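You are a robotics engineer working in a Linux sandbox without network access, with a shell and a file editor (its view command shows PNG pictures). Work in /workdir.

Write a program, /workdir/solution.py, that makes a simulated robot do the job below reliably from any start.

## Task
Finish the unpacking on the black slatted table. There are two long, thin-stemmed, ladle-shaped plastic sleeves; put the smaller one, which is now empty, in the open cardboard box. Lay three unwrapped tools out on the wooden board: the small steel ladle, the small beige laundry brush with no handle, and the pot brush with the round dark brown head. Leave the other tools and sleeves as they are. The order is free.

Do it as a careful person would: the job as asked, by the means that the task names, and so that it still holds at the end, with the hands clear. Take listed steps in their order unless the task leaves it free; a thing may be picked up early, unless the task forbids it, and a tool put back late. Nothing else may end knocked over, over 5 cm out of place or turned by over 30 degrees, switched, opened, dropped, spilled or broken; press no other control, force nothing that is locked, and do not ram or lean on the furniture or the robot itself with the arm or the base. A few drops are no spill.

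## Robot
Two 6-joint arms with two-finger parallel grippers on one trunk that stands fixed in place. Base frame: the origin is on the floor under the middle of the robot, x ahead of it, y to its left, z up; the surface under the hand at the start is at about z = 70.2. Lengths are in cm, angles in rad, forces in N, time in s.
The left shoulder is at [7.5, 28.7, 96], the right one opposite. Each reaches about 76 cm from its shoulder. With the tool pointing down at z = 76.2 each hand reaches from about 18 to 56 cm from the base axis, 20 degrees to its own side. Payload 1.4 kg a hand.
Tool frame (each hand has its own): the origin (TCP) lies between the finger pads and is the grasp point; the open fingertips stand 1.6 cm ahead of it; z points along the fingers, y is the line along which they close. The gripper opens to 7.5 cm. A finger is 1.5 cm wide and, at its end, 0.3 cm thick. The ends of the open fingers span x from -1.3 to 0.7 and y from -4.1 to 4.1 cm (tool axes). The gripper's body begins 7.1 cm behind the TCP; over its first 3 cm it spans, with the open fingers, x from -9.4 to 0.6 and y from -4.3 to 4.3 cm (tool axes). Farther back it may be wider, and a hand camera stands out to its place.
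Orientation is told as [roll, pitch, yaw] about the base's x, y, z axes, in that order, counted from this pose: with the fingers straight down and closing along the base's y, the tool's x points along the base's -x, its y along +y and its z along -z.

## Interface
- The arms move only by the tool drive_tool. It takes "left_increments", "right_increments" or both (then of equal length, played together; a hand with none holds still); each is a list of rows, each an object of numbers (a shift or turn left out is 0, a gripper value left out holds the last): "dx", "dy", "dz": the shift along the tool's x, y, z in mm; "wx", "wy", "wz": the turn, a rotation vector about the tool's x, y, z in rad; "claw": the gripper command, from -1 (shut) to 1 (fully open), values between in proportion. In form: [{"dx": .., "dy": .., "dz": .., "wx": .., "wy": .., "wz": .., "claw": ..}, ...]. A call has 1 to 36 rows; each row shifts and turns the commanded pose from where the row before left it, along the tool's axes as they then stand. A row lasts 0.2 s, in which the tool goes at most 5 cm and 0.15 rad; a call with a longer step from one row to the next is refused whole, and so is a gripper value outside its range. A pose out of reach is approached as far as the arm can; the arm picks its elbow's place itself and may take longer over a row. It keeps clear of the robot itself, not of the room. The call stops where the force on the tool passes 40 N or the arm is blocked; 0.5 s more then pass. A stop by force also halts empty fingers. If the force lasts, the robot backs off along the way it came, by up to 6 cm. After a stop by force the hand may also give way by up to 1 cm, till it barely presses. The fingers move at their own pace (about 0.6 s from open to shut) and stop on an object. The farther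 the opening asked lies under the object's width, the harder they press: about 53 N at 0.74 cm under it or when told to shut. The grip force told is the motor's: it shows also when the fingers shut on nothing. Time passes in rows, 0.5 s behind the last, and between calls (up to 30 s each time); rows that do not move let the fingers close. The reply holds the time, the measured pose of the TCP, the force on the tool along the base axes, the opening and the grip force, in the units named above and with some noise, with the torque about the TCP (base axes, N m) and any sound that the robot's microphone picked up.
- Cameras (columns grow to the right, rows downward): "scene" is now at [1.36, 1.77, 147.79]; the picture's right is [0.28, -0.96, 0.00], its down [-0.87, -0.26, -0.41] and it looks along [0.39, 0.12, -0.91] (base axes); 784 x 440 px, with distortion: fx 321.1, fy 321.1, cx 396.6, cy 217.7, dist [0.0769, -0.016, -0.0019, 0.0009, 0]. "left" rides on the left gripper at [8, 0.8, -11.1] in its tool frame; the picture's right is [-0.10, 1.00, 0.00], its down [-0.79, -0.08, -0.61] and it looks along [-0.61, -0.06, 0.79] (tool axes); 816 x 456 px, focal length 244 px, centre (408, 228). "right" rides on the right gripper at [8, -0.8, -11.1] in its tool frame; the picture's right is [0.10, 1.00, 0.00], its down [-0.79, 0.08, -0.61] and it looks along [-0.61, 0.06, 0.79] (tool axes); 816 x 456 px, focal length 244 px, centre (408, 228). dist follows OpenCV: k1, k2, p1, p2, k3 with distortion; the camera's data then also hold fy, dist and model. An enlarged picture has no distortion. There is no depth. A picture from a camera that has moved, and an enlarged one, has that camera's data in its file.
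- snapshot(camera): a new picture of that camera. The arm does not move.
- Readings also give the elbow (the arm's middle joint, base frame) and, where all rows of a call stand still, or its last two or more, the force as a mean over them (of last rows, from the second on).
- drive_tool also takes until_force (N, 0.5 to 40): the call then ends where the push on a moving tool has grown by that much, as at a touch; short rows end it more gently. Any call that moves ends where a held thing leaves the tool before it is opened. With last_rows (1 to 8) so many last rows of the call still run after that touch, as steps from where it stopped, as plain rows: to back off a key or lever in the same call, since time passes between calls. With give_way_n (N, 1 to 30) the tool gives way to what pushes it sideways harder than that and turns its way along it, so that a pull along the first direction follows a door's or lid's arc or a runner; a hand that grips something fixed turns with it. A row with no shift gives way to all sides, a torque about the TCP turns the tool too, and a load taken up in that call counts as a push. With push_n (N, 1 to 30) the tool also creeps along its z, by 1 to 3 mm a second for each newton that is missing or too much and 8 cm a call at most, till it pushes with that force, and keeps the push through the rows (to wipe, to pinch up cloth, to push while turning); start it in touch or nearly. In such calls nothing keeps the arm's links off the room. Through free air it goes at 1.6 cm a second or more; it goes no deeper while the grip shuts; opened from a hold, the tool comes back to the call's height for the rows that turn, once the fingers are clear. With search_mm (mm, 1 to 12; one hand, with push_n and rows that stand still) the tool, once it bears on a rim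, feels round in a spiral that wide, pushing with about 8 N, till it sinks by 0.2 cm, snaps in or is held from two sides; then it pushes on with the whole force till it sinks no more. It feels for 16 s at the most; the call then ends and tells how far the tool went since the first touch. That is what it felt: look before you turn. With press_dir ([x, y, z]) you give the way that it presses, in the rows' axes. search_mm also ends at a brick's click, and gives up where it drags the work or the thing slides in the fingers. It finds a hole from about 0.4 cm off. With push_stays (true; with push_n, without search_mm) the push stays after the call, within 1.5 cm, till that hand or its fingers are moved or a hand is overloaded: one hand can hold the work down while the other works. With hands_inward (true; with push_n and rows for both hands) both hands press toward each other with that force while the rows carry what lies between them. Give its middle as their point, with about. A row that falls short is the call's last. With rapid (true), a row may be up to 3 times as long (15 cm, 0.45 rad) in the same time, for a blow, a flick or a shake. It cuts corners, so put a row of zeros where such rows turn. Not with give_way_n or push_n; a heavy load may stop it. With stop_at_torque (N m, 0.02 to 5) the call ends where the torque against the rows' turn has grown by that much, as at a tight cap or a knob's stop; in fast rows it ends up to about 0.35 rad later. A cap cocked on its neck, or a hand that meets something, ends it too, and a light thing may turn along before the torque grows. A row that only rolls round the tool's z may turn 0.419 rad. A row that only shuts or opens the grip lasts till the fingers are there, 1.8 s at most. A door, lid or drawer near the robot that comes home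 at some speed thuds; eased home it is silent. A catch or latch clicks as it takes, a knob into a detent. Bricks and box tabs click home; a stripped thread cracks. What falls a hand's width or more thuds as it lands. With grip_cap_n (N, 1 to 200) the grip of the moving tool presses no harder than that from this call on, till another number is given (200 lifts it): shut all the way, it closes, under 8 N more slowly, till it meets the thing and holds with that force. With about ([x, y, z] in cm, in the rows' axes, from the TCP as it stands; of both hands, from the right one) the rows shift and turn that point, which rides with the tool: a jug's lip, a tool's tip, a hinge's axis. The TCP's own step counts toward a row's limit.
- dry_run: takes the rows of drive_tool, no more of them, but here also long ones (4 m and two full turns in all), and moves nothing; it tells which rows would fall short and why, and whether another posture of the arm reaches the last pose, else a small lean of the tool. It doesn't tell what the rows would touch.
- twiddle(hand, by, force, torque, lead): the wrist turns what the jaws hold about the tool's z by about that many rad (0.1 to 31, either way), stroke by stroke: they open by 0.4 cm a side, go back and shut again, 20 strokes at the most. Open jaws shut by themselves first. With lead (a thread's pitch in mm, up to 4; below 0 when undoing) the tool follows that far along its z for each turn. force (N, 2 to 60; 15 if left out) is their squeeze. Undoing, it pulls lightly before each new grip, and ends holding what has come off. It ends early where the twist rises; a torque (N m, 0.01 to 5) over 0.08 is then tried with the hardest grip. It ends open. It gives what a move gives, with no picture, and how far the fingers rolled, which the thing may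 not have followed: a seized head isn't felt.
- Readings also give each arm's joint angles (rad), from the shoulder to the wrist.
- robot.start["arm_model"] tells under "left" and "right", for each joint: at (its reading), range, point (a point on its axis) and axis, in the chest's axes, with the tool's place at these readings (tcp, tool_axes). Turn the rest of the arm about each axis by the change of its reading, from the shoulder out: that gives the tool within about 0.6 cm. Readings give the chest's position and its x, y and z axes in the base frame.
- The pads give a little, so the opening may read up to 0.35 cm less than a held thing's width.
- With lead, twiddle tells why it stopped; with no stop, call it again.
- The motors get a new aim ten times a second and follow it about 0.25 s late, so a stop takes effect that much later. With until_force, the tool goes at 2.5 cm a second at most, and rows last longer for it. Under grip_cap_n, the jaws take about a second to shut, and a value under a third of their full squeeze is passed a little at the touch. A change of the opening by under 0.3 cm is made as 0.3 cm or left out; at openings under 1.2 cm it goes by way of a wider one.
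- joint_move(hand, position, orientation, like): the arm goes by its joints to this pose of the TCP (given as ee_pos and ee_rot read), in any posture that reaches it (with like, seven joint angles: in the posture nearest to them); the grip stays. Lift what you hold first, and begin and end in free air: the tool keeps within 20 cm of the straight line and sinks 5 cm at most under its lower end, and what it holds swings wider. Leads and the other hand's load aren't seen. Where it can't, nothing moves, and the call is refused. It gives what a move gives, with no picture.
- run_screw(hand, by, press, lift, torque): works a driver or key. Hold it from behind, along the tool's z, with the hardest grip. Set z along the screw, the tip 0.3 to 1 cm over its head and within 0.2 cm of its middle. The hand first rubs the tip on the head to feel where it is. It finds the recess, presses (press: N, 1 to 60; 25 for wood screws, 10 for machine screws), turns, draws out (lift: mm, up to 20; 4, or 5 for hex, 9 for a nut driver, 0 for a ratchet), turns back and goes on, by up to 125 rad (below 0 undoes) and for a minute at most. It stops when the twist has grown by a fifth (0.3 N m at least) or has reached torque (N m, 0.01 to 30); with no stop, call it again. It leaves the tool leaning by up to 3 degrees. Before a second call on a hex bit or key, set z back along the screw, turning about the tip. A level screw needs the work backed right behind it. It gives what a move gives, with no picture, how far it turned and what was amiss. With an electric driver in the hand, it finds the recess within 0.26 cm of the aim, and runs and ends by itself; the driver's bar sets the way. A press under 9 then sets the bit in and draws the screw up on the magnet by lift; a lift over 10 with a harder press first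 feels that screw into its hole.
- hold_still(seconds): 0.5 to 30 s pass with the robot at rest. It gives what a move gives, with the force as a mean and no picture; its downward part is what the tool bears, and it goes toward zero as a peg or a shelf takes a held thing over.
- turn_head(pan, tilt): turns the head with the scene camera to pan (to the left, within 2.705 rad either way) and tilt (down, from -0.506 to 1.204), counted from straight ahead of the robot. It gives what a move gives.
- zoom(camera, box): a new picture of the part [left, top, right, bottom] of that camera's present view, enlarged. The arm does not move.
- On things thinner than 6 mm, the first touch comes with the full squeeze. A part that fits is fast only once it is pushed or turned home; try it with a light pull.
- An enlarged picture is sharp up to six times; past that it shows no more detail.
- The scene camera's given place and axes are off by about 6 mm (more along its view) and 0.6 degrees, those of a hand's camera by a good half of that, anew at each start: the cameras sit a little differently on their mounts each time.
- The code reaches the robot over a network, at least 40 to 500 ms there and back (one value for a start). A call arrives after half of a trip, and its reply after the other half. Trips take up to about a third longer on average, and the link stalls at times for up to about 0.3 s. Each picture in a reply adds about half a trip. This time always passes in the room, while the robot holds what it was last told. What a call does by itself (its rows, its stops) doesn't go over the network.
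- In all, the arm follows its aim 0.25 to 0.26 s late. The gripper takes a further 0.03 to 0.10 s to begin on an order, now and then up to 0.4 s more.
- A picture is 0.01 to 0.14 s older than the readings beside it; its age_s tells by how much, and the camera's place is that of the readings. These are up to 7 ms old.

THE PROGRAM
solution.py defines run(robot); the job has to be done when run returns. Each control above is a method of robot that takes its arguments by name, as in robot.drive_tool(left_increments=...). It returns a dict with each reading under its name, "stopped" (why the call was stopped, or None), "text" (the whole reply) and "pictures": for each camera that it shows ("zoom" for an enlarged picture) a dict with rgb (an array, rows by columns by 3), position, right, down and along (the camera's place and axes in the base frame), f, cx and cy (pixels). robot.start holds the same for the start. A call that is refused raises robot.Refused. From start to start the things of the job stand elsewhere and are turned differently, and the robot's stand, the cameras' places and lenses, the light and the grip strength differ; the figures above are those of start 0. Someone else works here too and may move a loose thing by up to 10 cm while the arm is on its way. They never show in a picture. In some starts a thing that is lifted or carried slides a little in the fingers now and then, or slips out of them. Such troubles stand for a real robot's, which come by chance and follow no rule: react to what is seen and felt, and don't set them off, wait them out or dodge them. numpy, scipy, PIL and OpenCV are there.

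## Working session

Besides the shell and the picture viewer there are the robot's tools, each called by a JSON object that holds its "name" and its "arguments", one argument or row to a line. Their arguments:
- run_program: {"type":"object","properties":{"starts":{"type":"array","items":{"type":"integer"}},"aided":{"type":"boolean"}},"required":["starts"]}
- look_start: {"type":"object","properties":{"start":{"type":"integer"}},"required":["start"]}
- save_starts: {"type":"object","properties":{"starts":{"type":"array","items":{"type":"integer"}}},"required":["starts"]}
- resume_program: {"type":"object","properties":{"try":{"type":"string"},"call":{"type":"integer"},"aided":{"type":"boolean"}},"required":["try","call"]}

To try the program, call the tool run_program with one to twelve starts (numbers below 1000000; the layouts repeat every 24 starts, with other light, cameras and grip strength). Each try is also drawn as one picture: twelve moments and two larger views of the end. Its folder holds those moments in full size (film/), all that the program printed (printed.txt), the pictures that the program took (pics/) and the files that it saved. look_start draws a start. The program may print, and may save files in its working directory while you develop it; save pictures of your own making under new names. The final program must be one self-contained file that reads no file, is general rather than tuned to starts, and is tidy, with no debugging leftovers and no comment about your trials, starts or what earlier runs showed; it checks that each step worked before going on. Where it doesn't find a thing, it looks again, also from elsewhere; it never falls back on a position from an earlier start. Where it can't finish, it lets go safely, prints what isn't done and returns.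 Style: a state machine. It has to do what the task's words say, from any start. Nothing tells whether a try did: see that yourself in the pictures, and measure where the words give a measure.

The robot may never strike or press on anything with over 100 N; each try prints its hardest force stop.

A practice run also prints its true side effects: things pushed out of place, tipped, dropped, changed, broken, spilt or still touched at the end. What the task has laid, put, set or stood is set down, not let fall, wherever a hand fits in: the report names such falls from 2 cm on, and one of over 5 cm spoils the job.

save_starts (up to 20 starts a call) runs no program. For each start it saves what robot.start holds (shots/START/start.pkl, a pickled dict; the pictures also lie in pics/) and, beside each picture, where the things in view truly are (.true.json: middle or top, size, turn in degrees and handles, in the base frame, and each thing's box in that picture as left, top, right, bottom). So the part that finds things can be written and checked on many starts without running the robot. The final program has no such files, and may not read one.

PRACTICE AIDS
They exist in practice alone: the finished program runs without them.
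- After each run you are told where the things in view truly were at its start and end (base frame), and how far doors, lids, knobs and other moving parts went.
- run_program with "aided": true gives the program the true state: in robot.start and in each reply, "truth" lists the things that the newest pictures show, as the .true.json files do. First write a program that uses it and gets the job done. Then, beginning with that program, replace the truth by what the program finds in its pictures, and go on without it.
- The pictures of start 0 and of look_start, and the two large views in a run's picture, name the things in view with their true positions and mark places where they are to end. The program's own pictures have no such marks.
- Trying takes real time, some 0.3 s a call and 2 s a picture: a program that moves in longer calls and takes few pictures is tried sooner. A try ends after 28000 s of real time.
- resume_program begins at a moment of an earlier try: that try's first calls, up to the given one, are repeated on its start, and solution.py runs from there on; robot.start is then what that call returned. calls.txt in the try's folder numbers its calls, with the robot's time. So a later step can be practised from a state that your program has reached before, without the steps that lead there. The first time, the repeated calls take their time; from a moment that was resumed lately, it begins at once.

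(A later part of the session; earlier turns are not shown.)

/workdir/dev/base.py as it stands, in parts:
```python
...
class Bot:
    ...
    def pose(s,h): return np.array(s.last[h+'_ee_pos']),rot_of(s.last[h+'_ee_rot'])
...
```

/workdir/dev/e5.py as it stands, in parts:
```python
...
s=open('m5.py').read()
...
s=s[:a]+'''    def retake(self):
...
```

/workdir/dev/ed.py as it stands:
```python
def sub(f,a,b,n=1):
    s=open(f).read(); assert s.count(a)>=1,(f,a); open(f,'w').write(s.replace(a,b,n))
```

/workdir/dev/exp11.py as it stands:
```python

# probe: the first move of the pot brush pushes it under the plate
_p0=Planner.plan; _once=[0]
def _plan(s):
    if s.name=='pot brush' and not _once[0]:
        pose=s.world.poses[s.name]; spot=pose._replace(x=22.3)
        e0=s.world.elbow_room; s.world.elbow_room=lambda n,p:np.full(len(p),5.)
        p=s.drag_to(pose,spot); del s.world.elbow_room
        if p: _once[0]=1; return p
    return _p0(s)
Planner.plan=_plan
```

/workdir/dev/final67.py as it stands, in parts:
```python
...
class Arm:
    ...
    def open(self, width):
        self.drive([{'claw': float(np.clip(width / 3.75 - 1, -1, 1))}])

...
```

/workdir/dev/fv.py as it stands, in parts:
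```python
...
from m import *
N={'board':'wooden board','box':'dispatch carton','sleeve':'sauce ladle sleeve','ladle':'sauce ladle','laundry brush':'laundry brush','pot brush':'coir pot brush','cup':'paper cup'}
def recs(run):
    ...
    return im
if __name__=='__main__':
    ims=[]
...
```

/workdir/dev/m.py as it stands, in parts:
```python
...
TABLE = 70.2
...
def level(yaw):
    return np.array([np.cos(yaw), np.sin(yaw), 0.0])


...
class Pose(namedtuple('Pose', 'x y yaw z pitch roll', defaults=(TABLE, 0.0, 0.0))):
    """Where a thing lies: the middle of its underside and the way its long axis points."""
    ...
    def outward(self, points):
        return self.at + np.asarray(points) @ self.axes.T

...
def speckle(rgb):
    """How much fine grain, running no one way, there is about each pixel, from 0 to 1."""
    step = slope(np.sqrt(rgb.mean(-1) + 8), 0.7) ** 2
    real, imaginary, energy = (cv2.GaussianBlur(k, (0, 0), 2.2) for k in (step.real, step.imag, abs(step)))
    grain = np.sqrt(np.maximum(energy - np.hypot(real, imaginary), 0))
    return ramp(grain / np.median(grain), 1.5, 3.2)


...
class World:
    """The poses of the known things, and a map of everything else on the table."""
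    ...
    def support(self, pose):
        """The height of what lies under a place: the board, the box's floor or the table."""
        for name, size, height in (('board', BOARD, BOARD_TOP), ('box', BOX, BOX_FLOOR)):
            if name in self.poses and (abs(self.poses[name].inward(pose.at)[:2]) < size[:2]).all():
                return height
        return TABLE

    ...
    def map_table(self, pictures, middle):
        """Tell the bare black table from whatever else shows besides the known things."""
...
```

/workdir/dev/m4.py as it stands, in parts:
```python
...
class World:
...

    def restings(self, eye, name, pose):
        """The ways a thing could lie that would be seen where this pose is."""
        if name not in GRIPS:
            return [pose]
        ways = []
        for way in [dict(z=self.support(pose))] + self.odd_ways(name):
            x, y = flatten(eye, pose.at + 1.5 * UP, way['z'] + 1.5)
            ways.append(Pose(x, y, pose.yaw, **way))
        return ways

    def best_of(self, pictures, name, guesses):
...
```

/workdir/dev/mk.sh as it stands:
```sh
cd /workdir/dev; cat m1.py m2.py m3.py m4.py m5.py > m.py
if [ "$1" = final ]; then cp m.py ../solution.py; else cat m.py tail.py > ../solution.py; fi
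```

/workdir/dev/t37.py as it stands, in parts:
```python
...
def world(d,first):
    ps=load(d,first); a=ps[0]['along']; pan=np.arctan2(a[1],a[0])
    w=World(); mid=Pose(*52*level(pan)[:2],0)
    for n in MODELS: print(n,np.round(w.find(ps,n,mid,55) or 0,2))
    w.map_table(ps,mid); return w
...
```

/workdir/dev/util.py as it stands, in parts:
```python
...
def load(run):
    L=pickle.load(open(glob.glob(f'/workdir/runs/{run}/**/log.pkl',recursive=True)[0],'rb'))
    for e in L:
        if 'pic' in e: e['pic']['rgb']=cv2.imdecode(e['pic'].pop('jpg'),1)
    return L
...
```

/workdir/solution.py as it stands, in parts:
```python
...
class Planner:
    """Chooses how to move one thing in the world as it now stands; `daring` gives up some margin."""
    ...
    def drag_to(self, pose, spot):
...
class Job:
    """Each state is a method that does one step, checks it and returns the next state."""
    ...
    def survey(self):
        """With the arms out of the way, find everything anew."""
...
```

View /workdir/runs/071_start123/film.png

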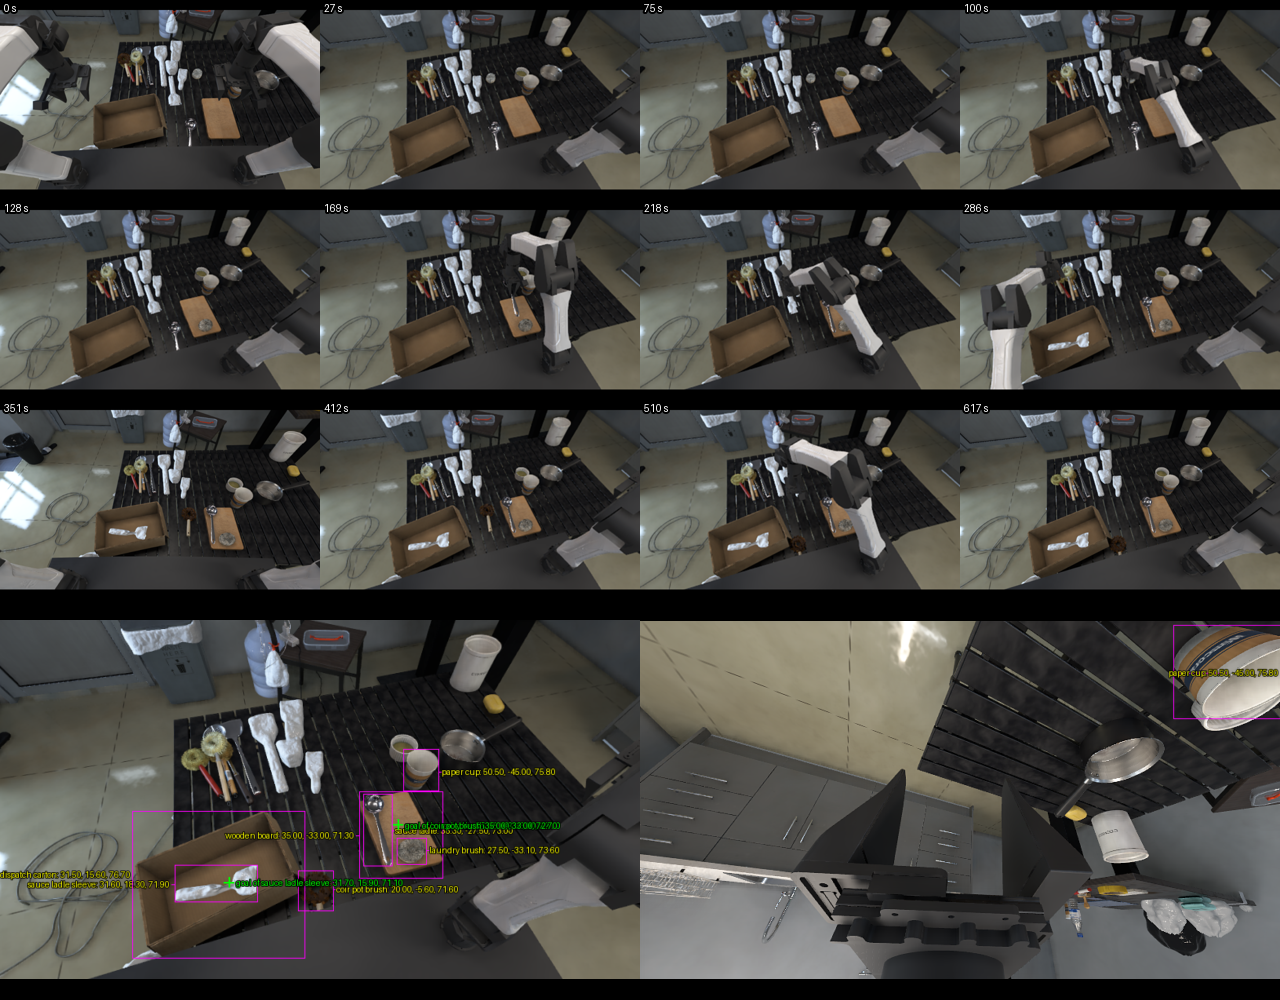

